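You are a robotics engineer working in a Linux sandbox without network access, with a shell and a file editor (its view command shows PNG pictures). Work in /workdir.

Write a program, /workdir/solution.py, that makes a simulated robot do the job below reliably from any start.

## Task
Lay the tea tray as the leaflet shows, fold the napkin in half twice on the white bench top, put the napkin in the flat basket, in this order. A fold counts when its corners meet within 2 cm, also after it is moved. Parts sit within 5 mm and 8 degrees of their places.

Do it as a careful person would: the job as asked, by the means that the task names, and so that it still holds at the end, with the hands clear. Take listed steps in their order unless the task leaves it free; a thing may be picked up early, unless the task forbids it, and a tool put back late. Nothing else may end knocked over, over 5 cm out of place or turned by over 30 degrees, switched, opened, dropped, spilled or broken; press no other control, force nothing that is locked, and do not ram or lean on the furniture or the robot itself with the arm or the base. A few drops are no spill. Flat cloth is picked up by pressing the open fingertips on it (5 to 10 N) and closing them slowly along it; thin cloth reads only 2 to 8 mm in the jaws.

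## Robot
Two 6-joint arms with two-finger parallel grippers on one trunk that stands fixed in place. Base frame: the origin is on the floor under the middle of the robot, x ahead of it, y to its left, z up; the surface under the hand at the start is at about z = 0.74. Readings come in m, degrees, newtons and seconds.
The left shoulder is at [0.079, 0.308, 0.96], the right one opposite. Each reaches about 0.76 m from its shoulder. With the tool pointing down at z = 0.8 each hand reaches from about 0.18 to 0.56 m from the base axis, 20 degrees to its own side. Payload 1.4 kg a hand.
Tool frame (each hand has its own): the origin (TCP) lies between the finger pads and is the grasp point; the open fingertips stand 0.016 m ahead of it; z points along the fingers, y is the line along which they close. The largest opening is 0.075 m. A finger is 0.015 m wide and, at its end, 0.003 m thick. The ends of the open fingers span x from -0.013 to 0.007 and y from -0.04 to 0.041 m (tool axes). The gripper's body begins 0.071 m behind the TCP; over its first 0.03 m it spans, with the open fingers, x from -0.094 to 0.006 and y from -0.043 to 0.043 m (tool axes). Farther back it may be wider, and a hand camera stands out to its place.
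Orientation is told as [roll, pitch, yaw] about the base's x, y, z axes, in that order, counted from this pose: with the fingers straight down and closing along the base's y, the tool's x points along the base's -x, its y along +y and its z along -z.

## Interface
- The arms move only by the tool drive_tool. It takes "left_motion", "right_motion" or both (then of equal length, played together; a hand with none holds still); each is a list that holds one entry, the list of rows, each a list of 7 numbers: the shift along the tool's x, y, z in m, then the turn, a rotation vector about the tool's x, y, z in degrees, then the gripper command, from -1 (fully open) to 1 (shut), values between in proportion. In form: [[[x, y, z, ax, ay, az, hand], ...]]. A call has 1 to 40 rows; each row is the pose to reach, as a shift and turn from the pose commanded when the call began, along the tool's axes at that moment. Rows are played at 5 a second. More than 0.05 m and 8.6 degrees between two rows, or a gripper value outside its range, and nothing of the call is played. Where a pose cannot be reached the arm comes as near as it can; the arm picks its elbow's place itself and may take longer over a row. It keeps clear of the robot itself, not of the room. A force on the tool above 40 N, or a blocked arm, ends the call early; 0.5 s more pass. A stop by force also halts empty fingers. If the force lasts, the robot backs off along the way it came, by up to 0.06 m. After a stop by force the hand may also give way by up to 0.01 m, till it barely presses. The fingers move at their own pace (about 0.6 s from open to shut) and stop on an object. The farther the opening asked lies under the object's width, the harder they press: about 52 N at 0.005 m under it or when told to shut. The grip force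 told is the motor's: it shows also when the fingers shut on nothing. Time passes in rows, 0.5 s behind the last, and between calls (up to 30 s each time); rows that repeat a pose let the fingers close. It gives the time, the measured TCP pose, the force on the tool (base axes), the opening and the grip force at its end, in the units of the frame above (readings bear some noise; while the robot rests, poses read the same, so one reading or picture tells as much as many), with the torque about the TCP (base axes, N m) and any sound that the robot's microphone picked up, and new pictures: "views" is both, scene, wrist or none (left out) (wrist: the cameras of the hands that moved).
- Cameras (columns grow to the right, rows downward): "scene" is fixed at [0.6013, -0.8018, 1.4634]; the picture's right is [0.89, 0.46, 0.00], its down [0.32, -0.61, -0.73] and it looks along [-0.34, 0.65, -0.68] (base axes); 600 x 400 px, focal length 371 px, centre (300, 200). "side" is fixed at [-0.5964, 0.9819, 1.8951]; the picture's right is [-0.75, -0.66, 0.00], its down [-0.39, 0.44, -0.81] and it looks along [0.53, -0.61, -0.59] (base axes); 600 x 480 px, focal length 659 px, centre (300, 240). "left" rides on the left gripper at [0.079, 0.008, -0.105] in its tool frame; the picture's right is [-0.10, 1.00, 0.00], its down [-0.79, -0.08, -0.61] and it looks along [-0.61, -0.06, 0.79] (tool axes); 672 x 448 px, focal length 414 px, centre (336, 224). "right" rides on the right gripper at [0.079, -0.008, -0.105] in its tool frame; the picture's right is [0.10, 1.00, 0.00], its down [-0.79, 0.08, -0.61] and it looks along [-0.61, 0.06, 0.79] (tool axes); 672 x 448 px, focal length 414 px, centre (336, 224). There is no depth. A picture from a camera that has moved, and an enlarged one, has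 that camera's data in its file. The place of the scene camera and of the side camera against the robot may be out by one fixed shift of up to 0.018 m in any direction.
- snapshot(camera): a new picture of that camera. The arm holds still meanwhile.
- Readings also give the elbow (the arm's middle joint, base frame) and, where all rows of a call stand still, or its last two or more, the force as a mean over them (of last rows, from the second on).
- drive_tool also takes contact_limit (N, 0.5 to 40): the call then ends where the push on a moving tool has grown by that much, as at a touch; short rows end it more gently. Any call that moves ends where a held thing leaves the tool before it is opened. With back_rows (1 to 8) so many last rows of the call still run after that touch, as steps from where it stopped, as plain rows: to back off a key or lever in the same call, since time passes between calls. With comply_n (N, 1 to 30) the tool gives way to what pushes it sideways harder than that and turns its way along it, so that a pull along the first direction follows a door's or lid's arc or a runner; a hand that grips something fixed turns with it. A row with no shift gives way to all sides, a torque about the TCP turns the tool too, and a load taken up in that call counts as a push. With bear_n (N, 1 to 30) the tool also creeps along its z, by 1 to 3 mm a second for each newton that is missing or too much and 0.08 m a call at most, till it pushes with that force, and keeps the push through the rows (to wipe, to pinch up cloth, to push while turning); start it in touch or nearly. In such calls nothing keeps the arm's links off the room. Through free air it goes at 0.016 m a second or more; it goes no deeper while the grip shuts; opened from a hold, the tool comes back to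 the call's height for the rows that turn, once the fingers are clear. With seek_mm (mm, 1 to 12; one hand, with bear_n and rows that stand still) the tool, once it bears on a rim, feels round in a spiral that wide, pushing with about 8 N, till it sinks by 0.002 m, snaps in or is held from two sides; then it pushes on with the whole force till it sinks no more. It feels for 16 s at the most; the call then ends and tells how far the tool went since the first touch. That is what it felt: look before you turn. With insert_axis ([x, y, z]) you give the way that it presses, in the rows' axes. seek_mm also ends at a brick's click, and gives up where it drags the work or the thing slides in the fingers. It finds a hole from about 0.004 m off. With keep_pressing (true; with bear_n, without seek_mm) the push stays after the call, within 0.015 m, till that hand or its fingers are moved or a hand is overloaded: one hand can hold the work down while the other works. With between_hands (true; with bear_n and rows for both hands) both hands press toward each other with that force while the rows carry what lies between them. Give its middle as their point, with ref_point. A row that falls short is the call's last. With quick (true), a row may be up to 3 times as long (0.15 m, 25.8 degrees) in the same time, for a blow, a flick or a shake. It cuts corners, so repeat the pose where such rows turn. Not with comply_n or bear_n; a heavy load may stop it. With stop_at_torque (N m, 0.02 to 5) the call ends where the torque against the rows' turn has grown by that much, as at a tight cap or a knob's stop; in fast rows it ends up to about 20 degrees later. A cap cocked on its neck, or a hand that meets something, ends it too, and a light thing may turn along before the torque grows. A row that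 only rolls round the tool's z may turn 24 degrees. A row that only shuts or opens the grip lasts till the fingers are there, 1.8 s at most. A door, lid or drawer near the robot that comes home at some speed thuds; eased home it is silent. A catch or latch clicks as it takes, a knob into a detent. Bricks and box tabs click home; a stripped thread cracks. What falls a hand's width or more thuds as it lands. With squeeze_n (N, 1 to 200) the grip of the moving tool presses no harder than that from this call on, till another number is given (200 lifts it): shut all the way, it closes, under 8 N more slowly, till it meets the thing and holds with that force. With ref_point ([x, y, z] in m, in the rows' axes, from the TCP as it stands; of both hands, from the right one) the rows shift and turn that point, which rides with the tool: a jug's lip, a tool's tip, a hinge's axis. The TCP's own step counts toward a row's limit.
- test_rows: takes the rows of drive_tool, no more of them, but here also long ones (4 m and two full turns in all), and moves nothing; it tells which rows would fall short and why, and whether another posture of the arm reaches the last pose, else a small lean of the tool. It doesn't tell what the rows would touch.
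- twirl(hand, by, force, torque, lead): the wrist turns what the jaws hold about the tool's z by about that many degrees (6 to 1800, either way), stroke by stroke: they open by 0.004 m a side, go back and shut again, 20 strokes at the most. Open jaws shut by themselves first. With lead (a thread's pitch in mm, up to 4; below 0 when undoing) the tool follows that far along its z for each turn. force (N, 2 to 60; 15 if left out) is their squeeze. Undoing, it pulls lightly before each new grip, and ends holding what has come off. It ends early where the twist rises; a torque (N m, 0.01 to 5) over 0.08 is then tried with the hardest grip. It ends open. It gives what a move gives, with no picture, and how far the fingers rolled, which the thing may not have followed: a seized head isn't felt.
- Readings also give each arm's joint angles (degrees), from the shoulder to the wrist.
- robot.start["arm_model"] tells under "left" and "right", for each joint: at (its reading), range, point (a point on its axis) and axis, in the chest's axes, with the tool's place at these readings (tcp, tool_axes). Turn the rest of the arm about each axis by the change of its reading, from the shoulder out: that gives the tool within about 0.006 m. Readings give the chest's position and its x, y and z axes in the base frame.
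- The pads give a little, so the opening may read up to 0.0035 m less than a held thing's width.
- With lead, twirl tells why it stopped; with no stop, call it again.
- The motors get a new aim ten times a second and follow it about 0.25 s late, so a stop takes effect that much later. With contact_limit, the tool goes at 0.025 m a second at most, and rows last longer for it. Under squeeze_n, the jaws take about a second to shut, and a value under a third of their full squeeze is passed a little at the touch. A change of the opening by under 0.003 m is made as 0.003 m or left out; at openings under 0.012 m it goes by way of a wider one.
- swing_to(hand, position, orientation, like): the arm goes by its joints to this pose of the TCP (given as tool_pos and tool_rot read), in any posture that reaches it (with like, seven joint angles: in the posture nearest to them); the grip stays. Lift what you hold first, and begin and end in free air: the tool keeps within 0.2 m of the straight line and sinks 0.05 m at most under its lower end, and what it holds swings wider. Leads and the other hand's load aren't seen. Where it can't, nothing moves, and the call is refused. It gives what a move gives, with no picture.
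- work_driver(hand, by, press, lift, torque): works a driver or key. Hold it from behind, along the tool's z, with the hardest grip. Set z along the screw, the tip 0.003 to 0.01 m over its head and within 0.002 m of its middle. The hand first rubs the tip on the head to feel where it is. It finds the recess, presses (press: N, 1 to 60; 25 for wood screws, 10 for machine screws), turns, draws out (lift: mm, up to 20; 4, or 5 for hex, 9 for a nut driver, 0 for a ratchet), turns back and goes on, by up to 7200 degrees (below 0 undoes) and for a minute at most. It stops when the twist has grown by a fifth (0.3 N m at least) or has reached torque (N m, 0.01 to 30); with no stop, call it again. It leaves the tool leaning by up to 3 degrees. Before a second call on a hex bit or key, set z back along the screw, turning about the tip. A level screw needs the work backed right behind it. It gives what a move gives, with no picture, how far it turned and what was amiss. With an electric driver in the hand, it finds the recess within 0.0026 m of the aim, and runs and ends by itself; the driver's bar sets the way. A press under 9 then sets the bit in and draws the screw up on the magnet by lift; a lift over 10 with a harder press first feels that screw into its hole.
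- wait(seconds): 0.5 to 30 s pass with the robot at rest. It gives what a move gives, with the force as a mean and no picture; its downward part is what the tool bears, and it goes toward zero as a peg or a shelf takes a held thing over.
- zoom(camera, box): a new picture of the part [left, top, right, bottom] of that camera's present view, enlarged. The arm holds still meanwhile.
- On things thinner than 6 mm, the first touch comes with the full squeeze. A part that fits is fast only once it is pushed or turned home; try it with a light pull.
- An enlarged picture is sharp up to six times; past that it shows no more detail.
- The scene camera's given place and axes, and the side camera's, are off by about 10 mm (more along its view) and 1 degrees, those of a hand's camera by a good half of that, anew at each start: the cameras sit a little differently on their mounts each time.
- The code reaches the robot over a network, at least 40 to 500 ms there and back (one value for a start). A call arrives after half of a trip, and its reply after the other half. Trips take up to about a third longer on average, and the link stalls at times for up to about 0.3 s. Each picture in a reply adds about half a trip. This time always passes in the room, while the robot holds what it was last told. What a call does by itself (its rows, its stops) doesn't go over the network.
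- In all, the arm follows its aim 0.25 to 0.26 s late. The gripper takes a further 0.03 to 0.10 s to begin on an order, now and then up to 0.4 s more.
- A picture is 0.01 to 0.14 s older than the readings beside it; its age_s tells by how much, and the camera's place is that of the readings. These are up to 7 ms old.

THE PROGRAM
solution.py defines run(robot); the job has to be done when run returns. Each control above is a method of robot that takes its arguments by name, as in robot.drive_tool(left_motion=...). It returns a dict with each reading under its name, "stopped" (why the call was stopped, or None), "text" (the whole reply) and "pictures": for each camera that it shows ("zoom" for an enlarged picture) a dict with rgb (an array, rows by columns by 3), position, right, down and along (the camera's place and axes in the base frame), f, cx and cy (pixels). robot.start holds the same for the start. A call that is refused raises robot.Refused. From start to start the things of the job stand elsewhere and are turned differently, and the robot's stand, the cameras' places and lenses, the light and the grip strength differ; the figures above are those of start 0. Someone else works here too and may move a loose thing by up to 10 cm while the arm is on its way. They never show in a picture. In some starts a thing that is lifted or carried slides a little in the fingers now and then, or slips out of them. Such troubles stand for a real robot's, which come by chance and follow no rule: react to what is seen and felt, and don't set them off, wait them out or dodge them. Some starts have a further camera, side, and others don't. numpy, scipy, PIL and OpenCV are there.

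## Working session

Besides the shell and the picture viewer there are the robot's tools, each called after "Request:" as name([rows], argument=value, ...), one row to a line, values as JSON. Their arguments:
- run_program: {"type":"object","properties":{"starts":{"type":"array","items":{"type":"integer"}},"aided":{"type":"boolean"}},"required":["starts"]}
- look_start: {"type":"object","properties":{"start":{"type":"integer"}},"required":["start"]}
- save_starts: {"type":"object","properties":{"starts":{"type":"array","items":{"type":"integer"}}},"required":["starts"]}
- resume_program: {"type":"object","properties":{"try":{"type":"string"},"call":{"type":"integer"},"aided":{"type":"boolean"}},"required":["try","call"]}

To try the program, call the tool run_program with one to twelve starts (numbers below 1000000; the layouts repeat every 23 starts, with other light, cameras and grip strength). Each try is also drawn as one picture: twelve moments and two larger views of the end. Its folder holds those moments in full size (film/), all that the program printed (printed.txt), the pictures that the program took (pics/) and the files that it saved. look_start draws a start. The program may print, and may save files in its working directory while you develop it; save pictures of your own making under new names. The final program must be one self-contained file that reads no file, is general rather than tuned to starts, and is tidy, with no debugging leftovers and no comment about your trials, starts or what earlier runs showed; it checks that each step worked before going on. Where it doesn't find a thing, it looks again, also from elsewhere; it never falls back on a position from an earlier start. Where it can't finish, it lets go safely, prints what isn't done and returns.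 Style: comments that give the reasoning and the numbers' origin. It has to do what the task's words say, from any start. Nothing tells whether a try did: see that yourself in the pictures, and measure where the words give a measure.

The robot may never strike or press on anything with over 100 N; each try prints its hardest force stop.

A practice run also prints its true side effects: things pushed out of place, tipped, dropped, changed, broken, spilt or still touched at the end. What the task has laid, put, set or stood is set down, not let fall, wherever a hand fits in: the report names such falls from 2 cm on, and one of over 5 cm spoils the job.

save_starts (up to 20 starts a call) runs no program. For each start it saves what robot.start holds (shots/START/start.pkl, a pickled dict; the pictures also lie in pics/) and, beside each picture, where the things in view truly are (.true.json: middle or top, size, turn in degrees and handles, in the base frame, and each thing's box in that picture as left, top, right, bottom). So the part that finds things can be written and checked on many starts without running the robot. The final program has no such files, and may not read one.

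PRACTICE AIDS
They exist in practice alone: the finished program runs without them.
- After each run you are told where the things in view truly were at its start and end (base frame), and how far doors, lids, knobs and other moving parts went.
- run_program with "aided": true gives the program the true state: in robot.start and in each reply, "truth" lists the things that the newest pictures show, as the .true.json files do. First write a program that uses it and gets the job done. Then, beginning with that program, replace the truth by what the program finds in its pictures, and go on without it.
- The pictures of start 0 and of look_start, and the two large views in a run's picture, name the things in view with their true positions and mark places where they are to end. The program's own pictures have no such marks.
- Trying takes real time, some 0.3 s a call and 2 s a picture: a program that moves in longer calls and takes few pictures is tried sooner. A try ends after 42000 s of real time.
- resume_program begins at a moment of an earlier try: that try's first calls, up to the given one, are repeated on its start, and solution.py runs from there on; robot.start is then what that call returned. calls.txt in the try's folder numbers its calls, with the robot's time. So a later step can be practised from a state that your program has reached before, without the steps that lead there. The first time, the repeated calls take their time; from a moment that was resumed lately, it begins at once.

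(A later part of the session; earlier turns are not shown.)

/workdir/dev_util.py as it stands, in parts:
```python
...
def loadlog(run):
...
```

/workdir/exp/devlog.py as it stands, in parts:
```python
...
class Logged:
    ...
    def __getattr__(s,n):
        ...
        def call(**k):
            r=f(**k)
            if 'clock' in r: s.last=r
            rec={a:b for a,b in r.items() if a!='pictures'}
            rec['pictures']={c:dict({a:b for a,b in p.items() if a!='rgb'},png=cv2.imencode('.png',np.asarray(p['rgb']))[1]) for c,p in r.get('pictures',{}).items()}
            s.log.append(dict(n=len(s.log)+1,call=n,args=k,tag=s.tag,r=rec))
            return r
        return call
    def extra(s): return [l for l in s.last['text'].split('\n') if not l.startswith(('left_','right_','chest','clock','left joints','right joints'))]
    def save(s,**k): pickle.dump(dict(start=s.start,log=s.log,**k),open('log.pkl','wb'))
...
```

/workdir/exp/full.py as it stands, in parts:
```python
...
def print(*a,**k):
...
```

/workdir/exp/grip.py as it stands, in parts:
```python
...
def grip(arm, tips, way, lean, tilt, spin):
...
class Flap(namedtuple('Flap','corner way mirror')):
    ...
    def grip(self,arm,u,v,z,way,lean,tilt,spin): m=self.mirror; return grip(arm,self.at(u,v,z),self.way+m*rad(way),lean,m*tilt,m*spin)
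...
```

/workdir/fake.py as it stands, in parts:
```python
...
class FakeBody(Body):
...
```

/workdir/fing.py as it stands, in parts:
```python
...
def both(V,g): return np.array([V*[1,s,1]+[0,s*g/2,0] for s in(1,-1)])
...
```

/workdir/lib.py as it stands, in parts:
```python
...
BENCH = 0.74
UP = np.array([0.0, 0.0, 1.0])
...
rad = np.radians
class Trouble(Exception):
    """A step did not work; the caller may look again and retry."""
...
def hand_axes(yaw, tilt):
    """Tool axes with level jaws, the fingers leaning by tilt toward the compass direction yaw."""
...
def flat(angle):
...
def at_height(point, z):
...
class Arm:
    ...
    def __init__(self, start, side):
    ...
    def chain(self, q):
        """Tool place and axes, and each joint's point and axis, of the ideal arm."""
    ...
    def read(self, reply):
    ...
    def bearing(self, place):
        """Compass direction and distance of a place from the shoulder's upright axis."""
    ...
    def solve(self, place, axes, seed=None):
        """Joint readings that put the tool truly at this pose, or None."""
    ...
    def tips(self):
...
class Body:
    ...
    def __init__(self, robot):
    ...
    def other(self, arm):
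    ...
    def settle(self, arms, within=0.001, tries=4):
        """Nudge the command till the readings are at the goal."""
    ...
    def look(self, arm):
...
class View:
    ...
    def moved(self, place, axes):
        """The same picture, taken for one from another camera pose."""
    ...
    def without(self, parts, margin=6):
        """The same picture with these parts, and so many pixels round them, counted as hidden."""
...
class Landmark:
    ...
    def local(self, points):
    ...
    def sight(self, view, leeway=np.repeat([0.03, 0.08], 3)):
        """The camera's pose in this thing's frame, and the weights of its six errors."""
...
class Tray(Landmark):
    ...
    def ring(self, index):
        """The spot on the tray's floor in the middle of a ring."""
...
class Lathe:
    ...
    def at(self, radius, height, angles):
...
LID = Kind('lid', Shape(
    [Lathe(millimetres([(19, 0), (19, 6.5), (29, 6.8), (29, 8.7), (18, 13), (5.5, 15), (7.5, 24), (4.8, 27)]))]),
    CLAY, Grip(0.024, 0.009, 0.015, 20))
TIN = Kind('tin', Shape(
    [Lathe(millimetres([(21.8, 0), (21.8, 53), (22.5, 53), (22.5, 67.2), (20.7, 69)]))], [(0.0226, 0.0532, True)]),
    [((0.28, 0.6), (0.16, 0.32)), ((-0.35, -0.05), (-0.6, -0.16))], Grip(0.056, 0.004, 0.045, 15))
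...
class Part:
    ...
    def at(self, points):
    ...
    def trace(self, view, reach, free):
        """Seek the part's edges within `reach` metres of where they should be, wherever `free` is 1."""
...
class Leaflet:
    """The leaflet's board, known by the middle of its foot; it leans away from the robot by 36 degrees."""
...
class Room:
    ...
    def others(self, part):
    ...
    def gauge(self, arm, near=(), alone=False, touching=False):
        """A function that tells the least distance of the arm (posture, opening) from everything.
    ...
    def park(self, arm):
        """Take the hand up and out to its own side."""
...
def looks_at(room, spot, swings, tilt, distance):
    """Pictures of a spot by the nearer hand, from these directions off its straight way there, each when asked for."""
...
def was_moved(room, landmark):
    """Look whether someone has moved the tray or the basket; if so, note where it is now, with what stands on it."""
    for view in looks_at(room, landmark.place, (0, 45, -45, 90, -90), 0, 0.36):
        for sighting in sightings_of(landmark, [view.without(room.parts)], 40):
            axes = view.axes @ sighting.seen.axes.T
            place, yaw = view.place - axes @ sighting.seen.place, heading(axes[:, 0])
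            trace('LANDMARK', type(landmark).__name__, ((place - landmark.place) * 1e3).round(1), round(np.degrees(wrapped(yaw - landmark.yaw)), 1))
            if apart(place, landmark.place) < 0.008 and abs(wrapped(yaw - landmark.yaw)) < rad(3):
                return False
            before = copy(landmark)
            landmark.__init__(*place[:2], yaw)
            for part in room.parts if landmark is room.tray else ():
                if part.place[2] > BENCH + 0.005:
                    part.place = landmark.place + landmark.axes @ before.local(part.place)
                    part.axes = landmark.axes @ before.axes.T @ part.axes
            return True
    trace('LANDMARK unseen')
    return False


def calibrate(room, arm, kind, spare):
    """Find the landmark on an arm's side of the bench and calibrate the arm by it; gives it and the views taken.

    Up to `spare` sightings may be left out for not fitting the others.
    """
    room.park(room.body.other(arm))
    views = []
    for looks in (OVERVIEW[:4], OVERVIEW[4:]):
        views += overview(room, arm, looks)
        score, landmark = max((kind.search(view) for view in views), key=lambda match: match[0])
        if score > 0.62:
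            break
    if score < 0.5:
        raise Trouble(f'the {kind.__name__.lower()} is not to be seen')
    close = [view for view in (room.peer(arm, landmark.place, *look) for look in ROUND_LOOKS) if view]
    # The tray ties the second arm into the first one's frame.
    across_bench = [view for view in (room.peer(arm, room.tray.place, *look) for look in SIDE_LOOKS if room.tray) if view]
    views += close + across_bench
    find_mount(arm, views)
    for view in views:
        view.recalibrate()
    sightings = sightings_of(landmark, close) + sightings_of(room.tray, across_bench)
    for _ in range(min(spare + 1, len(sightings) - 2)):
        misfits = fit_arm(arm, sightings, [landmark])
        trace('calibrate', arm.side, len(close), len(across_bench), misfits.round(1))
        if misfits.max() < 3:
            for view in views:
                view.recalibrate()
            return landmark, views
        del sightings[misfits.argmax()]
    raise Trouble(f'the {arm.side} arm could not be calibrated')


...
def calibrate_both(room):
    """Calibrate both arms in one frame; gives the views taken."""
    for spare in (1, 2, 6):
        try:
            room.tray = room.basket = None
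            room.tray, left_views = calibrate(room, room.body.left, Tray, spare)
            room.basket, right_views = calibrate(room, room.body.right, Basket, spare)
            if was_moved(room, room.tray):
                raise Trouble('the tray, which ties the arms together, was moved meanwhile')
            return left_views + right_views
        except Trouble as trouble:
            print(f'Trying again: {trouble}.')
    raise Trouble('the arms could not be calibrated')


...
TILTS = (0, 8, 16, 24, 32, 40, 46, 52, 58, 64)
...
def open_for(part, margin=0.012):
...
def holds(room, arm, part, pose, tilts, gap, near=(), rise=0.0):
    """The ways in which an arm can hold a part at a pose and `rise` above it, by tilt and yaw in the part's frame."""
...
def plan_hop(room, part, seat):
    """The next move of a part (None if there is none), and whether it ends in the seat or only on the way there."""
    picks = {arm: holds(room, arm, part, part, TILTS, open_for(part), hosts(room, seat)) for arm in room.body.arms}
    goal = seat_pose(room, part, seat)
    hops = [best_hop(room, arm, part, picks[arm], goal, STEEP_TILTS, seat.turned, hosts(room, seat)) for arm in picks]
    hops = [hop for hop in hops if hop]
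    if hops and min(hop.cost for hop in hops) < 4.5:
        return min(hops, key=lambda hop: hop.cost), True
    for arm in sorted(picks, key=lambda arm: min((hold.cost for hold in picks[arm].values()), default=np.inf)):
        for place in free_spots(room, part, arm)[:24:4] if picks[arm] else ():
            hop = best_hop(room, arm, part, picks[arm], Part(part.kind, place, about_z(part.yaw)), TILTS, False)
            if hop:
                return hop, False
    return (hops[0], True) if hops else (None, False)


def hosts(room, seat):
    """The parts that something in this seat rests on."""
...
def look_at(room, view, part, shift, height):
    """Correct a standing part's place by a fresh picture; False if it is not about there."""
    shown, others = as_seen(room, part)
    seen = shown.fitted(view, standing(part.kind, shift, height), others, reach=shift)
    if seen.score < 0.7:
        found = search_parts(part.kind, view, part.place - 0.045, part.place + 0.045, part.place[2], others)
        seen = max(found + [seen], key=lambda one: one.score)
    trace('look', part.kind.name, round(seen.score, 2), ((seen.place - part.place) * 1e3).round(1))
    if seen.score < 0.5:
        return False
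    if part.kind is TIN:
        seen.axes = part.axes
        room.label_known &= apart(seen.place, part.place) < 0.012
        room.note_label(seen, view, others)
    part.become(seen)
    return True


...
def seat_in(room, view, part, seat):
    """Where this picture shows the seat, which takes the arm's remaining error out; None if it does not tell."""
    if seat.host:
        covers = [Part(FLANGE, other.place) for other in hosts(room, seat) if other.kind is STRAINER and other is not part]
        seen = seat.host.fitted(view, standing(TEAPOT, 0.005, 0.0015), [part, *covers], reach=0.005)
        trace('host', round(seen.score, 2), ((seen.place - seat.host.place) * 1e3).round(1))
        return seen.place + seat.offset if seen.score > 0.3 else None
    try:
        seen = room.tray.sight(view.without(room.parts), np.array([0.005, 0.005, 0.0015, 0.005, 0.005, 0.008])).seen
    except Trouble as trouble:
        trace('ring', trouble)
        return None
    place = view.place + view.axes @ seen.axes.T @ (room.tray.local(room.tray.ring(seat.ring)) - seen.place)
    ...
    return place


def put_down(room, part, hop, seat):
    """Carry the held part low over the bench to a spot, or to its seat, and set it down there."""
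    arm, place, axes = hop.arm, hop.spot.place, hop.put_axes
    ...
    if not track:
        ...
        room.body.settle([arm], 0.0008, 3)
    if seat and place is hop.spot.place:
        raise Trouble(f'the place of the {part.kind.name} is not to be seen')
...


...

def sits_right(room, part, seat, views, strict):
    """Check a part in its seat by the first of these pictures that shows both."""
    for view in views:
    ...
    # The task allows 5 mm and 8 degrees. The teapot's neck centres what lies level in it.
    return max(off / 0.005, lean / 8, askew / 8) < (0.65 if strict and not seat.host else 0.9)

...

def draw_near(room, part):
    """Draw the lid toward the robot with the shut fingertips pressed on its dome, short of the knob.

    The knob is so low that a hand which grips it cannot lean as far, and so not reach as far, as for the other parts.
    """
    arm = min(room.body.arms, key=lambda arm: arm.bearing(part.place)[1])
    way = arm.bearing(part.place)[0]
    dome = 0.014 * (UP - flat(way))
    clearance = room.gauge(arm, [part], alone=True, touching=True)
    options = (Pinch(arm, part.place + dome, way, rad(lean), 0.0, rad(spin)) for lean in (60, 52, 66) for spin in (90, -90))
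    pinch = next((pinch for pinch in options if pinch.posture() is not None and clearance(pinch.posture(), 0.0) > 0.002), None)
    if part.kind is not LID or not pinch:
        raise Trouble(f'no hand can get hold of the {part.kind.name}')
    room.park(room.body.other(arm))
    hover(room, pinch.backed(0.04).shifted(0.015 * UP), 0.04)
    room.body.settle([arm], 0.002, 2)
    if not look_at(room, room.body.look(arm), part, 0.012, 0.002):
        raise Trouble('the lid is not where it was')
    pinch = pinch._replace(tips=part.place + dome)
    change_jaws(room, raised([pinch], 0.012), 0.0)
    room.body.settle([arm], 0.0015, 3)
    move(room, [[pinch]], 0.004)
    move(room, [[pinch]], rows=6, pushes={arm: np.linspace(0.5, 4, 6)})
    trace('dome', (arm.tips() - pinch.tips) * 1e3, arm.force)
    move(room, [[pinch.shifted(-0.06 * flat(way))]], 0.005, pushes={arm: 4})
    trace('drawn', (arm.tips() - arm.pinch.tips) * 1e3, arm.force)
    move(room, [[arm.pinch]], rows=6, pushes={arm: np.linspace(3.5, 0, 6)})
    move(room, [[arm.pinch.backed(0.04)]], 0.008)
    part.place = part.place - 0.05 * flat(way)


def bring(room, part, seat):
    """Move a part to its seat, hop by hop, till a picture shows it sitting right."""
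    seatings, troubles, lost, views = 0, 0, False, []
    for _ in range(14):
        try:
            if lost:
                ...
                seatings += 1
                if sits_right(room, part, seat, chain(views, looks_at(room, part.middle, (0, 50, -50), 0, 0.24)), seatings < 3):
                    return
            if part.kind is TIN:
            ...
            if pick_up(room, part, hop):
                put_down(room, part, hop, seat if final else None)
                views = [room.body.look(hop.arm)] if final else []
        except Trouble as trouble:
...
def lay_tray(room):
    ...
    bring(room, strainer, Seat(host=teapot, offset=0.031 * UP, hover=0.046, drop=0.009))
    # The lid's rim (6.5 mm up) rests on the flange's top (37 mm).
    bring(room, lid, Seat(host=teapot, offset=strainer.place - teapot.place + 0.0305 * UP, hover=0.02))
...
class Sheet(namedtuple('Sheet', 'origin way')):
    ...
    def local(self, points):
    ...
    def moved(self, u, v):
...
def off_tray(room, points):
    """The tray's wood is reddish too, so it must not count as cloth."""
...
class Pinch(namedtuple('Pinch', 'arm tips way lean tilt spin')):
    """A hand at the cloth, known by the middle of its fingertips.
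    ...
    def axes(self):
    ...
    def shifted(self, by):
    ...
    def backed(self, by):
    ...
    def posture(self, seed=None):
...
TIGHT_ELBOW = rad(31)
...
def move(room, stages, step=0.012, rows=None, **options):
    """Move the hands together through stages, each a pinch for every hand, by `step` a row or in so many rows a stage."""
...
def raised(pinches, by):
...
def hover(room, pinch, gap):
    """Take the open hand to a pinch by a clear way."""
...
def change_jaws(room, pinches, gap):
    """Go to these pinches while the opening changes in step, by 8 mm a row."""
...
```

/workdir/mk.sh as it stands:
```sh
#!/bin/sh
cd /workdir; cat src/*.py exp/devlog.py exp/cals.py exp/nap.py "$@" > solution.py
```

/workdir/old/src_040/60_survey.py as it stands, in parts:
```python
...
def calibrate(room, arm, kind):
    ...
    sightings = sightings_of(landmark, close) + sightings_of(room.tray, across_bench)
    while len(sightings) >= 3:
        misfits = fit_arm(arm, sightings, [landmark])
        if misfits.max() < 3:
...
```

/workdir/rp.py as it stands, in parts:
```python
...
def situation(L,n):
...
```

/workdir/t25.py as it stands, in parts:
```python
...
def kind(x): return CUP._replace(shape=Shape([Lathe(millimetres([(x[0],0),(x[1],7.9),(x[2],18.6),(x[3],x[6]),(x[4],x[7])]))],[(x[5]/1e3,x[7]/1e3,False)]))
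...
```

```bash
cd /workdir && python3 - <<'E'
def sub(path, old, new):
    s=open(path).read(); assert s.count(old)==1,(path,old); open(path,'w').write(s.replace(old,new))
sub('src/45_parts.py',"[(19, 0), (19, 6.5), (29, 6.8), (29, 8.7), (18, 13), (5.5, 15), (7.5, 24), (4.8, 27)]","[(19.5, 0), (19.5, 5.3), (28.7, 5.5), (29, 8.7), (18, 12.3), (5.7, 14.6), (7.8, 24), (6, 26.4)]")
sub('src/70_tray.py',"    # The lid's rim (6.5 mm up) rests on the flange's top (37 mm).","    # The lid's rim (6 mm up) rests on the flange's top (36.5 mm).")
sub('src/70_tray.py',"""    if seen.score < 0.5:
        return False
    if part.kind is TIN:""","""    # Seen from low down, the lid's dome mirrors the bench, and half of its outline is lost.
    if seen.score < (0.3 if part.kind is LID else 0.5):
        return False
    if part.kind is TIN:""")
sub('src/70_tray.py',"""    picks = {arm: holds(room, arm, part, part, TILTS, open_for(part), hosts(room, seat)) for arm in room.body.arms}
""","""    if off_tray(room, part.place):
        part.place = at_height(part.place, BENCH)
    # At the low knob of the lid, a greater tilt than 46 degrees brings the hand's camera down to the bench.
    tilts = [tilt for tilt in TILTS if tilt <= 46 or part.kind is not LID]
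    picks = {arm: holds(room, arm, part, part, tilts, open_for(part), hosts(room, seat)) for arm in room.body.arms}
""")
s=open('src/70_tray.py').read()
a,b=s.index("    try:\n        seen = room.tray.sight(view.without"),s.index("def put_down(")
s=s[:a]+'''    for shown in (view.without(room.parts, 1), view):
        with suppress(Trouble):
            seen = room.tray.sight(shown, np.array([0.005, 0.005, 0.0015, 0.005, 0.005, 0.008])).seen
            place = view.place + view.axes @ seen.axes.T @ (room.tray.local(room.tray.ring(seat.ring)) - seen.place)
            trace('ring', ((place - room.tray.ring(seat.ring)) * 1e3).round(1), '' if shown is not view else 'bare')
            return place
    trace('ring unseen')
    return None


'''+s[b:]
a,b=s.index("def draw_near("),s.index("def bring(")
s=s[:a]+'''def draw_near(room, part):
    """Hook the shut fingers over the lid's knob and draw it toward the robot.

    With its camera to one side the hand can lean farther, and so reach farther, than it can for a grip.
    """
    arm = min(room.body.arms, key=lambda arm: arm.bearing(part.place)[1])
    way, clearance = arm.bearing(part.place)[0], room.gauge(arm, [part], alone=True, touching=True)
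    # With the fingertips here, the lower finger's back rests on the knob's far edge, 10 mm from its end.
    hook = 0.017 * flat(way) + 0.025 * UP
    for lean, spin in product((58, 62, 66, 70), (90, -90)) if part.kind is LID else ():
        pinch = Pinch(arm, part.place + hook, way, rad(lean), 0.0, rad(spin))
        q = pinch.posture()
        if q is not None and q[2] > TIGHT_ELBOW and clearance(q, 0.0) > 0.002:
            break
    else:
        raise Trouble(f'no hand can get hold of the {part.kind.name}')
    room.park(room.body.other(arm))
    hover(room, pinch.backed(0.06), 0.04)
    room.body.settle([arm], 0.002, 2)
    if not look_at(room, room.body.look(arm), part, 0.012, 0.004):
        raise Trouble('the lid is not where it was')
    pinch = pinch._replace(tips=part.place + hook)
    change_jaws(room, [pinch.backed(0.04).shifted(0.012 * UP)], 0.0)
    move(room, [raised([pinch], 0.012)], 0.008)
    room.body.settle([arm], 0.0015, 3)
    move(room, [[pinch]], 0.004)
    move(room, [[pinch]], rows=5, pushes={arm: np.linspace(0.5, 2.5, 5)})
    trace('hook', lean, (arm.tips() - pinch.tips) * 1e3, arm.force, np.degrees(arm.q[2]))
    move(room, [[pinch.shifted(-0.06 * flat(way))]], 0.005, pushes={arm: 2.5})
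    trace('drawn', (arm.tips() - arm.pinch.tips) * 1e3, arm.force)
    move(room, [[arm.pinch]], rows=5, pushes={arm: np.linspace(2, 0, 5)})
    move(room, [raised([arm.pinch], 0.03)], 0.008)
    part.place = part.place - 0.055 * flat(way)


'''+s[b:]
open('src/70_tray.py','w').write(s)
sub('src/70_tray.py','''def put_down(room, part, hop, seat):
    """Carry the held part low over the bench to a spot, or to its seat, and set it down there."""''','''def put_down(room, part, hop, seat, must_see=False):
    """Carry the held part low over the bench to a spot, or to its seat, and set it down there."""''')
sub('src/70_tray.py',"    if seat and place is hop.spot.place:","    if must_see and place is hop.spot.place:")
sub('src/70_tray.py',"""                put_down(room, part, hop, seat if final else None)
""","""                # A seat that does not show may have been moved; after trouble the tray has just been looked at.
                put_down(room, part, hop, seat if final else None, final and not troubles)
""")
sub('src/70_tray.py',"def sits_right(room, part, seat, views, strict):\n    \"\"\"Check a part in its seat by the first of these pictures that shows both.\"\"\"","def sits_right(room, part, seat, views, share):\n    \"\"\"Whether the first of these pictures that shows part and seat has it within a share of the task's tolerance.\"\"\"")
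sub('src/70_tray.py',"< (0.65 if strict and not seat.host else 0.9)","< (0.9 if seat.host else share)")
sub('src/70_tray.py',"""                if sits_right(room, part, seat, chain(views, looks_at(room, part.middle, (0, 50, -50), 0, 0.24)), seatings < 3):
""","""                views = chain(views, looks_at(room, part.middle, (0, 50, -50), 0, 0.24))
                if sits_right(room, part, seat, views, min(0.55 + 0.12 * seatings, 0.9)):
""")
sub('src/60_survey.py','''            before = copy(landmark)
            landmark.__init__(*place[:2], yaw)
            for part in room.parts if landmark is room.tray else ():
                if part.place[2] > BENCH + 0.005:
                    part.place = landmark.place + landmark.axes @ before.local(part.place)
                    part.axes = landmark.axes @ before.axes.T @ part.axes
''','''            before, riders = copy(landmark), [part for part in room.parts if not off_tray(room, part.place)]
            landmark.__init__(*place[:2], yaw)
            for part in riders if landmark is room.tray else ():
                part.place = landmark.place + landmark.axes @ before.local(part.place)
                part.axes = landmark.axes @ before.axes.T @ part.axes
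''')
sub('src/60_survey.py','''def calibrate(room, arm, kind, spare):
    """Find the landmark on an arm's side of the bench and calibrate the arm by it; gives it and the views taken.

    Up to `spare` sightings may be left out for not fitting the others.
    """
''','''def calibrate(room, arm, kind, worst):
    """Find the landmark on an arm's side of the bench and calibrate the arm by it; gives it and the views taken.

    A sighting that misfits by over 3 times its expected error is left out; over `worst`, the landmark has moved.
    """
''')
sub('src/60_survey.py',"    for _ in range(min(spare + 1, len(sightings) - 2)):\n","    while len(sightings) >= 3:\n")
sub('src/60_survey.py',"        del sightings[misfits.argmax()]\n","        if misfits.max() > worst:\n            break\n        del sightings[misfits.argmax()]\n")
s=open('src/60_survey.py').read().replace("for spare in (1, 2, 6):","for worst in (8, 8, np.inf):").replace("Tray, spare)","Tray, worst)").replace("Basket, spare)","Basket, worst)")
open('src/60_survey.py','w').write(s)
sub('exp/devlog.py',"            s.log.append(dict(n=len(s.log)+1,call=n,args=k,tag=s.tag,r=rec))\n","""            s.log.append(dict(n=len(s.log)+1,call=n,args=k,tag=s.tag,r=rec))
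            room=globals().get('ROOM',[None])[0]
            if room and n=='snapshot': s.log[-1]['state']=dict(parts=[(p.kind.name,p.place,p.axes) for p in room.parts],shift=[a.shift for a in room.body.arms],white=[a.white for a in room.body.arms],marks=[t and (*t.place[:2],t.yaw) for t in (room.tray,room.basket)])
""")
E
./mk.sh exp/probe.py exp/full.py; cat src/*.py > lib.py; cat > t82.py <<'E'
from rp import *
from fake import FakeBody
lib.trace=lambda *a: print(*a,end=' '); lib.look_at=lambda *a: True
L=loadlog('041_start18')
for d in (-.02,0,.01,.02,.03):
    room,view,e=situation(L,159); B=FakeBody(L['start']); B.left,B.right=B.arms=room.body.arms; room.body=B
    arm=B.right; lid=[p for p in room.parts if p.kind is LID][0]; way=arm.bearing(lid.place)[0]; lid.place=lid.place+d*flat(way); room.leaflet=Leaflet([.728,-.145,BENCH],0.)
    arm.q=arm.goal=arm.solve(np.array([.3,-.5,1.]),hand_axes(0,0))
    try: draw_near(room,lid); print(d,'ok',len(holds(room,B.right,lid,lid,TILTS[:7],open_for(lid))))
    except Trouble as e: print(d,'T',e)
E
python3 t82.py; grep -A3 "^5[1-9][0-9] \|^6[0-9][0-9] " runs/041_start18/trace.txt | grep "HOP\|PRINT\|ring\|CHECK" | head -14 | cut -c1-150
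```

```text
hook 58 [-0.001  0.002 -0.002] [ 1.  -1.3  0.4] 64.58097823315286 drawn [-0.001  0.002 -0.002] [ 1.  -1.3  0.4] -0.02 ok 13
hook 58 [-0.001  0.002 -0.002] [ 1.  -1.3  0.4] 53.10739992254384 drawn [-0.001  0.002 -0.002] [ 1.  -1.3  0.4] 0 ok 9
hook 58 [-0.002  0.002 -0.002] [ 1.  -1.3  0.4] 45.94657721738126 drawn [-0.001  0.002 -0.002] [ 1.  -1.3  0.4] 0.01 ok 6
hook 58 [-0.002  0.002 -0.002] [ 1.  -1.3  0.4] 36.720798152371 drawn [-0.001  0.002 -0.002] [ 1.  -1.3  0.4] 0.02 ok 4
hook 62 [-0.003  0.002 -0.002] [ 1.  -1.3  0.4] 33.32854563060346 drawn [-0.001  0.002 -0.002] [ 1.  -1.3  0.4] 0.03 ok 2
510 ring too little of the rings in view
513 ring [0.4,-2.8,1.3]
513 CHECK cup 0.9 [0.3,-0.,-0.5] 0.0 0.0
513 HOP cup right False 3.4 [0.29,-0.1,0.74] [(0, 40), (60, 40)]
537 HOP cup left True 0.6 [0.302,0.07,0.748] [(-61, 0), (-46, 0)]
553 ring too little of the rings in view
558 ring too little of the rings in view
562 PRINT Trying again: the place of the cup is not to be seen. ['bring1822', 'put_down1697']
592 HOP cup left True 0.6 [0.302,0.07,0.748] [(-61, 0), (-46, 0)]
606 ring too little of the rings in view
611 ring too little of the rings in view
615 PRINT Trying again: the place of the cup is not to be seen. ['bring1822', 'put_down1697']
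645 HOP cup left True 0.6 [0.302,0.07,0.748] [(-61, 0), (-46, 0)]
661 ring too little of the rings in view
```

Request:
run_program(starts=[207,208,209,210,211,212,213,214,218,225,228,229], aided=true)

```text
start 207: the program ran to its end; ended at 891 s after 423 calls; force stops 0; side effects: none; picture: runs/042_start207/film.png
truly, at the start (base frame, m): tea tray middle [0.309, 0.223, 0.748], turned -93.0 degrees; clay teapot middle [0.52, 0.067, 0.773], turned 4.0 degrees; tea tin middle [0.429, 0.404, 0.774], turned 87.0 degrees; small cup middle [0.576, 0.263, 0.768], turned -158.0 degrees; small cup middle [0.442, -0.382, 0.768], turned 43.0 degrees; small cup middle [0.611, -0.466, 0.768], turned 127.0 degrees; tea strainer middle [0.559, -0.351, 0.758], turned 93.0 degrees; teapot lid middle [0.441, -0.494, 0.753], turned -67.0 degrees; napkin middle [0.384, -0.151, 0.74], its own corners [[0.229, 0.008, 0.742], [0.226, -0.295, 0.741], [0.53, -0.303, 0.741], [0.532, -0.001, 0.741]], 100% lying open; white bench top top [0.528, -0.15, 0.74], turned -90.0 degrees; napkin basket top [0.283, -0.45, 0.744], turned -91.0 degrees; flat basket middle [0.283, -0.45, 0.754], turned -91.0 degrees
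truly, at the end (base frame, m): tea tray middle [0.309, 0.223, 0.748], turned -93.0 degrees; clay teapot middle [0.36, 0.241, 0.781], turned -93.0 degrees; tea tin middle [0.354, 0.144, 0.782], turned -95.0 degrees; small cup middle [0.256, 0.301, 0.776], turned 158.0 degrees; small cup middle [0.25, 0.225, 0.776], turned 118.0 degrees; small cup middle [0.246, 0.152, 0.776], turned -158.0 degrees; tea strainer middle [0.346, 0.265, 0.798], turned -176.0 degrees; teapot lid middle [0.347, 0.264, 0.823], turned 38.0 degrees; napkin middle [0.286, -0.455, 0.747], its own corners [[0.374, -0.381, 0.745], [0.365, -0.387, 0.745], [0.366, -0.396, 0.745], [0.371, -0.426, 0.747]], 28% lying open; white bench top top [0.528, -0.15, 0.74], turned -90.0 degrees; napkin basket top [0.283, -0.45, 0.744], turned -91.0 degrees; flat basket middle [0.283, -0.45, 0.754], turned -91.0 degrees
All done.

start 208: the program ran to its end; ended at 1038 s after 631 calls; force stops 0; side effects: none; picture: runs/042_start208/film.png
truly, at the start (base frame, m): tea tray middle [0.345, 0.298, 0.748], turned -93.0 degrees; clay teapot middle [0.593, 0.207, 0.773], turned 25.0 degrees; tea tin middle [0.512, 0.382, 0.774], turned 99.0 degrees; small cup middle [0.633, 0.383, 0.768], turned 104.0 degrees; small cup middle [0.631, -0.231, 0.768], turned -139.0 degrees; small cup middle [0.553, -0.384, 0.768], turned 89.0 degrees; tea strainer middle [0.588, -0.475, 0.758], turned 165.0 degrees; teapot lid middle [0.518, -0.262, 0.753], turned 106.0 degrees; napkin middle [0.434, -0.051, 0.74], its own corners [[0.279, 0.108, 0.742], [0.276, -0.195, 0.741], [0.58, -0.203, 0.741], [0.582, 0.099, 0.741]], 100% lying open; white bench top top [0.578, -0.05, 0.74], turned -90.0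 degrees; napkin basket top [0.339, -0.38, 0.744], turned -94.0 degrees; flat basket middle [0.339, -0.38, 0.754], turned -94.0 degrees
truly, at the end (base frame, m): tea tray middle [0.333, 0.299, 0.748], turned -98.0 degrees; clay teapot middle [0.384, 0.315, 0.781], turned -91.0 degrees; tea tin middle [0.371, 0.217, 0.782], turned -94.0 degrees; small cup middle [0.633, 0.383, 0.768], turned 104.0 degrees; small cup middle [0.631, -0.231, 0.768], turned -139.0 degrees; small cup middle [0.553, -0.384, 0.768], turned 89.0 degrees; tea strainer middle [0.373, 0.338, 0.798], turned -108.0 degrees; teapot lid middle [0.372, 0.337, 0.823], turned 121.0 degrees; napkin middle [0.434, -0.051, 0.74], its own corners [[0.279, 0.108, 0.742], [0.276, -0.195, 0.741], [0.58, -0.203, 0.741], [0.582, 0.099, 0.741]], 100% lying open; white bench top top [0.578, -0.05, 0.74], turned -90.0 degrees; napkin basket top [0.339, -0.38, 0.744], turned -94.0 degrees; flat basket middle [0.339, -0.38, 0.754], turned -94.0 degrees
Giving up: the tin could not be put in its place.
Not done: laying the tea tray, folding the napkin twice, putting the napkin in the basket.

start 209: the program ran to its end; ended at 1132 s after 518 calls; force stops 0; side effects: none; picture: runs/042_start209/film.png
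truly, at the start (base frame, m): tea tray middle [0.367, 0.387, 0.748], turned -87.0 degrees; clay teapot middle [0.578, 0.322, 0.773], turned 0.0 degrees; tea tin middle [0.76, 0.353, 0.774], turned -31.0 degrees; small cup middle [0.649, 0.528, 0.768], turned -75.0 degrees; small cup middle [0.676, -0.341, 0.768], turned -127.0 degrees; small cup middle [0.637, -0.237, 0.768], turned 156.0 degrees; tea strainer middle [0.546, -0.172, 0.758], turned -99.0 degrees; teapot lid middle [0.554, -0.351, 0.753], turned -85.0 degrees; napkin middle [0.452, 0.05, 0.74], its own corners [[0.287, 0.199, 0.742], [0.303, -0.103, 0.741], [0.607, -0.093, 0.741], [0.591, 0.209, 0.741]], 100% lying open; white bench top top [0.578, 0.05, 0.74], turned -90.0 degrees; napkin basket top [0.354, -0.275, 0.744], turned -99.0 degrees; flat basket middle [0.354, -0.275, 0.754], turned -99.0 degrees
truly, at the end (base frame, m): tea tray middle [0.367, 0.387, 0.748], turned -87.0 degrees; clay teapot middle [0.414, 0.41, 0.781], turned -87.0 degrees; tea tin middle [0.422, 0.315, 0.782], turned -83.0 degrees; small cup middle [0.303, 0.46, 0.776], turned -105.0 degrees; small cup middle [0.313, 0.311, 0.776], turned -64.0 degrees; small cup middle [0.307, 0.384, 0.776], turned -174.0 degrees; tea strainer middle [0.398, 0.431, 0.798], turned -95.0 degrees; teapot lid middle [0.398, 0.432, 0.823], turned -85.0 degrees; napkin middle [0.347, -0.269, 0.747], its own corners [[0.421, -0.195, 0.746], [0.431, -0.205, 0.746], [0.431, -0.205, 0.745], [0.412, -0.21, 0.748]], 29% lying open; white bench top top [0.578, 0.05, 0.74], turned -90.0 degrees; napkin basket top [0.354, -0.275, 0.744], turned -99.0 degrees; flat basket middle [0.354, -0.275, 0.754], turned -99.0 degrees
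All done.

start 210: the program ran to its end; ended at 1012 s after 486 calls; force stops 0; side effects: none; picture: runs/042_start210/film.png
truly, at the start (base frame, m): tea tray middle [0.308, 0.285, 0.748], turned -87.0 degrees; clay teapot middle [0.518, 0.174, 0.773], turned -8.0 degrees; tea tin middle [0.483, 0.429, 0.774], turned -46.0 degrees; small cup middle [0.51, 0.334, 0.768], turned 88.0 degrees; small cup middle [0.603, -0.551, 0.768], turned 37.0 degrees; small cup middle [0.594, -0.178, 0.768], turned -115.0 degrees; tea strainer middle [0.605, -0.001, 0.758], turned 159.0 degrees; teapot lid middle [0.538, -0.457, 0.753], turned -6.0 degrees; napkin middle [0.384, -0.051, 0.74], its own corners [[0.229, 0.108, 0.742], [0.226, -0.195, 0.741], [0.53, -0.203, 0.741], [0.532, 0.099, 0.741]], 100% lying open; white bench top top [0.528, -0.05, 0.74], turned -90.0 degrees; napkin basket top [0.35, -0.37, 0.744], turned 13.0 degrees; flat basket middle [0.35, -0.37, 0.754], turned 13.0 degrees
truly, at the end (base frame, m): tea tray middle [0.308, 0.285, 0.748], turned -87.0 degrees; clay teapot middle [0.357, 0.311, 0.781], turned -87.0 degrees; tea tin middle [0.363, 0.211, 0.782], turned -88.0 degrees; small cup middle [0.248, 0.357, 0.776], turned 118.0 degrees; small cup middle [0.253, 0.207, 0.776], turned 126.0 degrees; small cup middle [0.251, 0.283, 0.776], turned -85.0 degrees; tea strainer middle [0.34, 0.332, 0.798], turned 162.0 degrees; teapot lid middle [0.341, 0.332, 0.823], turned 10.0 degrees; napkin middle [0.344, -0.365, 0.747], its own corners [[0.402, -0.279, 0.746], [0.402, -0.276, 0.745], [0.403, -0.279, 0.745], [0.399, -0.296, 0.748]], 28% lying open; white bench top top [0.528, -0.05, 0.74], turned -90.0 degrees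; napkin basket top [0.35, -0.37, 0.744], turned 13.0 degrees; flat basket middle [0.35, -0.37, 0.754], turned 13.0 degrees
All done.

start 211: the program ran to its end; ended at 865 s after 441 calls; force stops 0; side effects: none; picture: runs/042_start211/film.png
truly, at the start (base frame, m): tea tray middle [0.308, 0.239, 0.748], turned -96.0 degrees; clay teapot middle [0.558, 0.137, 0.773], turned 1.0 degrees; tea tin middle [0.499, 0.364, 0.774], turned 23.0 degrees; small cup middle [0.711, 0.19, 0.768], turned 68.0 degrees; small cup middle [0.548, -0.423, 0.768], turned 117.0 degrees; small cup middle [0.612, -0.179, 0.768], turned 153.0 degrees; tea strainer middle [0.612, -0.335, 0.758], turned 175.0 degrees; teapot lid middle [0.451, -0.333, 0.753], turned -99.0 degrees; napkin middle [0.329, -0.088, 0.74], its own corners [[0.172, 0.069, 0.742], [0.173, -0.234, 0.741], [0.476, -0.239, 0.741], [0.476, 0.064, 0.741]], 100% lying open; white bench top top [0.528, -0.1, 0.74], turned -90.0 degrees; napkin basket top [0.29, -0.39, 0.744], turned -91.0 degrees; flat basket middle [0.29, -0.39, 0.754], turned -91.0 degrees
truly, at the end (base frame, m): tea tray middle [0.308, 0.239, 0.748], turned -96.0 degrees; clay teapot middle [0.358, 0.259, 0.781], turned -96.0 degrees; tea tin middle [0.352, 0.16, 0.782], turned -97.0 degrees; small cup middle [0.258, 0.321, 0.776], turned 67.0 degrees; small cup middle [0.241, 0.172, 0.776], turned -168.0 degrees; small cup middle [0.25, 0.242, 0.779], turned -136.0 degrees; tea strainer middle [0.348, 0.282, 0.798], turned -110.0 degrees; teapot lid middle [0.349, 0.281, 0.823], turned -53.0 degrees; napkin middle [0.283, -0.377, 0.747], its own corners [[0.351, -0.301, 0.77], [0.345, -0.301, 0.764],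 [0.35, -0.301, 0.751], [0.351, -0.326, 0.751]], 28% lying open; white bench top top [0.528, -0.1, 0.74], turned -90.0 degrees; napkin basket top [0.291, -0.393, 0.744], turned -91.0 degrees; flat basket middle [0.291, -0.393, 0.754], turned -91.0 degrees
All done.

start 212: the program ran to its end; ended at 873 s after 462 calls; force stops 0; side effects: none; picture: runs/042_start212/film.png
truly, at the start (base frame, m): tea tray middle [0.364, 0.256, 0.748], turned -90.0 degrees; clay teapot middle [0.583, 0.172, 0.773], turned -7.0 degrees; tea tin middle [0.538, 0.395, 0.774], turned 117.0 degrees; small cup middle [0.668, 0.318, 0.768], turned 26.0 degrees; small cup middle [0.634, -0.22, 0.768], turned -149.0 degrees; small cup middle [0.557, -0.437, 0.768], turned -141.0 degrees; tea strainer middle [0.518, -0.24, 0.758], turned -92.0 degrees; teapot lid middle [0.67, -0.517, 0.753], turned 146.0 degrees; napkin middle [0.426, -0.054, 0.74], its own corners [[0.26, 0.093, 0.742], [0.279, -0.208, 0.741], [0.582, -0.196, 0.741], [0.564, 0.106, 0.741]], 100% lying open; white bench top top [0.578, -0.05, 0.74], turned -90.0 degrees; napkin basket top [0.352, -0.35, 0.744], turned -102.0 degrees; flat basket middle [0.352, -0.35, 0.754], turned -102.0 degrees
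truly, at the end (base frame, m): tea tray middle [0.364, 0.256, 0.748], turned -90.0 degrees; clay teapot middle [0.414, 0.278, 0.781], turned -90.0 degrees; tea tin middle [0.414, 0.183, 0.782], turned -92.0 degrees; small cup middle [0.306, 0.331, 0.776], turned 43.0 degrees; small cup middle [0.305, 0.257, 0.776], turned -118.0 degrees; small cup middle [0.306, 0.181, 0.776], turned -69.0 degrees; tea strainer middle [0.398, 0.3, 0.798], turned -68.0 degrees; teapot lid middle [0.399, 0.299, 0.823], turned -94.0 degrees; napkin middle [0.347, -0.341, 0.748], its own corners [[0.436, -0.282, 0.747], [0.432, -0.285, 0.746], [0.435, -0.286, 0.745], [0.428, -0.305, 0.748]], 28% lying open; white bench top top [0.578, -0.05, 0.74], turned -90.0 degrees; napkin basket top [0.352, -0.35, 0.744], turned -102.0 degrees; flat basket middle [0.352, -0.35, 0.754], turned -102.0 degrees
All done.

start 213: the program ran to its end; ended at 822 s after 424 calls; force stops 0; side effects: none; picture: runs/042_start213/film.png
truly, at the start (base frame, m): tea tray middle [0.322, 0.469, 0.748], turned 88.0 degrees; clay teapot middle [0.544, 0.408, 0.773], turned -46.0 degrees; tea tin middle [0.484, 0.541, 0.774], turned 74.0 degrees; small cup middle [0.596, 0.263, 0.768], turned 142.0 degrees; small cup middle [0.618, -0.144, 0.768], turned 171.0 degrees; small cup middle [0.461, -0.381, 0.768], turned -163.0 degrees; tea strainer middle [0.554, -0.413, 0.758], turned 175.0 degrees; teapot lid middle [0.592, 0.013, 0.753], turned 14.0 degrees; napkin middle [0.362, 0.1, 0.74], its own corners [[0.218, 0.269, 0.742], [0.195, -0.032, 0.741], [0.497, -0.062, 0.741], [0.52, 0.239, 0.741]], 100% lying open; white bench top top [0.528, 0.1, 0.74], turned -90.0 degrees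; napkin basket top [0.355, -0.203, 0.744], turned -102.0 degrees; flat basket middle [0.355, -0.203, 0.754], turned -102.0 degrees
truly, at the end (base frame, m): tea tray middle [0.322, 0.469, 0.748], turned 88.0 degrees; clay teapot middle [0.274, 0.449, 0.781], turned 89.0 degrees; tea tin middle [0.484, 0.541, 0.774], turned 74.0 degrees; small cup middle [0.596, 0.263, 0.768], turned 142.0 degrees; small cup middle [0.618, -0.144, 0.768], turned 171.0 degrees; small cup middle [0.461, -0.381, 0.768], turned -163.0 degrees; tea strainer middle [0.289, 0.426, 0.798], turned -109.0 degrees; teapot lid middle [0.592, 0.013, 0.753], turned 14.0 degrees; napkin middle [0.362, 0.1, 0.74], its own corners [[0.218, 0.269, 0.742], [0.195, -0.032, 0.741], [0.497, -0.062, 0.741], [0.52, 0.239, 0.741]], 100% lying open; white bench top top [0.528, 0.1, 0.74], turned -90.0 degrees; napkin basket top [0.355, -0.203, 0.744], turned -102.0 degrees
Trying again: the strainer is not in its place.
Trying again: the strainer is not to be seen.
Trying again: the strainer is not to be seen.
Trying again: the strainer is not to be seen.
Trying again: the strainer is not to be seen.
Trying again: the strainer is not to be seen.
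Giving up: the strainer could not be put in its place.
Not done: laying the tea tray, folding the napkin twice, putting the napkin in the basket.

start 214: the simulator could not run this start; take another

start 218: the simulator could not run this start; take another

start 225: the program ran to its end; ended at 1003 s after 506 calls; force stops 0; side effects: none; picture: runs/042_start225/film.png
truly, at the start (base frame, m): tea tray middle [0.351, 0.151, 0.748], turned -85.0 degrees; clay teapot middle [0.588, 0.19, 0.773], turned -22.0 degrees; tea tin middle [0.364, 0.338, 0.774], turned 1.0 degrees; small cup middle [0.659, 0.342, 0.768], turned -49.0 degrees; small cup middle [0.577, -0.377, 0.768], turned -33.0 degrees; small cup middle [0.677, -0.415, 0.768], turned 177.0 degrees; tea strainer middle [0.572, -0.48, 0.758], turned 71.0 degrees; teapot lid middle [0.723, -0.571, 0.753], turned -3.0 degrees; napkin middle [0.416, -0.159, 0.74], its own corners [[0.255, -0.007, 0.742], [0.264, -0.309, 0.741], [0.568, -0.305, 0.741], [0.558, -0.003, 0.741]], 100% lying open; white bench top top [0.578, -0.15, 0.74], turned -90.0 degrees; napkin basket top [0.38, -0.426, 0.744], turned -98.0 degrees; flat basket middle [0.38, -0.426, 0.754], turned -98.0 degrees
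truly, at the end (base frame, m): tea tray middle [0.351, 0.151, 0.748], turned -85.0 degrees; clay teapot middle [0.396, 0.178, 0.781], turned -85.0 degrees; tea tin middle [0.406, 0.081, 0.782], turned -85.0 degrees; small cup middle [0.287, 0.222, 0.776], turned -79.0 degrees; small cup middle [0.292, 0.148, 0.776], turned 28.0 degrees; small cup middle [0.298, 0.072, 0.776], turned -112.0 degrees; tea strainer middle [0.378, 0.201, 0.798], turned 176.0 degrees; teapot lid middle [0.378, 0.201, 0.823], turned 133.0 degrees; napkin middle [0.479, -0.143, 0.742], its own corners [[0.511, 0.026, 0.741], [0.582, -0.268, 0.741], [0.586, -0.27, 0.742], [0.508, 0.021, 0.742]], 54% lying open; white bench top top [0.578, -0.15, 0.74], turned -90.0 degrees; napkin basket top [0.38, -0.426, 0.744], turned -98.0 degrees; flat basket middle [0.38, -0.426, 0.754], turned -98.0 degrees
Trying again: the place of the teapot is not to be seen.
Trying again: the hands do not reach the end of the strip.
Trying again: the hands do not reach the end of the strip.
Trying again: the hands do not reach the end of the strip.
Trying again: the hands do not reach the end of the strip.
Giving up: four attempts did not do it.
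Not done: folding the napkin twice, putting the napkin in the basket.

start 228: the program ran to its end; ended at 674 s after 387 calls; force stops 0; side effects: none; picture: runs/042_start228/film.png
truly, at the start (base frame, m): tea tray middle [0.368, 0.238, 0.748], turned -90.0 degrees; clay teapot middle [0.573, 0.18, 0.773], turned 1.0 degrees; tea tin middle [0.377, 0.45, 0.774], turned -75.0 degrees; small cup middle [0.547, 0.374, 0.768], turned 33.0 degrees; small cup middle [0.628, -0.204, 0.768], turned -59.0 degrees; small cup middle [0.593, -0.466, 0.768], turned -101.0 degrees; tea strainer middle [0.585, -0.317, 0.758], turned -25.0 degrees; teapot lid middle [0.368, -0.515, 0.753], turned -49.0 degrees; napkin middle [0.415, -0.046, 0.74], its own corners [[0.26, 0.112, 0.742], [0.257, -0.19, 0.741], [0.561, -0.198, 0.741], [0.563, 0.104, 0.741]], 100% lying open; white bench top top [0.578, -0.05, 0.74], turned -90.0 degrees; napkin basket top [0.366, -0.32, 0.744], turned -92.0 degrees; flat basket middle [0.366, -0.32, 0.754], turned -92.0 degrees
truly, at the end (base frame, m): tea tray middle [0.368, 0.238, 0.748], turned -90.0 degrees; clay teapot middle [0.42, 0.26, 0.781], turned -90.0 degrees; tea tin middle [0.417, 0.165, 0.782], turned -84.0 degrees; small cup middle [0.31, 0.312, 0.776], turned 32.0 degrees; small cup middle [0.308, 0.238, 0.776], turned -30.0 degrees; small cup middle [0.31, 0.166, 0.776], turned -26.0 degrees; tea strainer middle [0.406, 0.283, 0.798], turned 49.0 degrees; teapot lid middle [0.407, 0.283, 0.823], turned 55.0 degrees; napkin middle [0.415, -0.046, 0.74], its own corners [[0.26, 0.113, 0.742], [0.257, -0.19, 0.741], [0.561, -0.198, 0.741], [0.563, 0.104, 0.741]], 100% lying open; white bench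 top top [0.578, -0.05, 0.74], turned -90.0 degrees; napkin basket top [0.366, -0.32, 0.744], turned -92.0 degrees; flat basket middle [0.366, -0.32, 0.754], turned -92.0 degrees
Trying again: there is no room on the bench to fold the napkin in.
Trying again: there is no room on the bench to fold the napkin in.
Trying again: there is no room on the bench to fold the napkin in.
Trying again: there is no room on the bench to fold the napkin in.
Giving up: four attempts did not do it.
Not done: folding the napkin twice, putting the napkin in the basket.

start 229: the simulator could not run this start; take another
```

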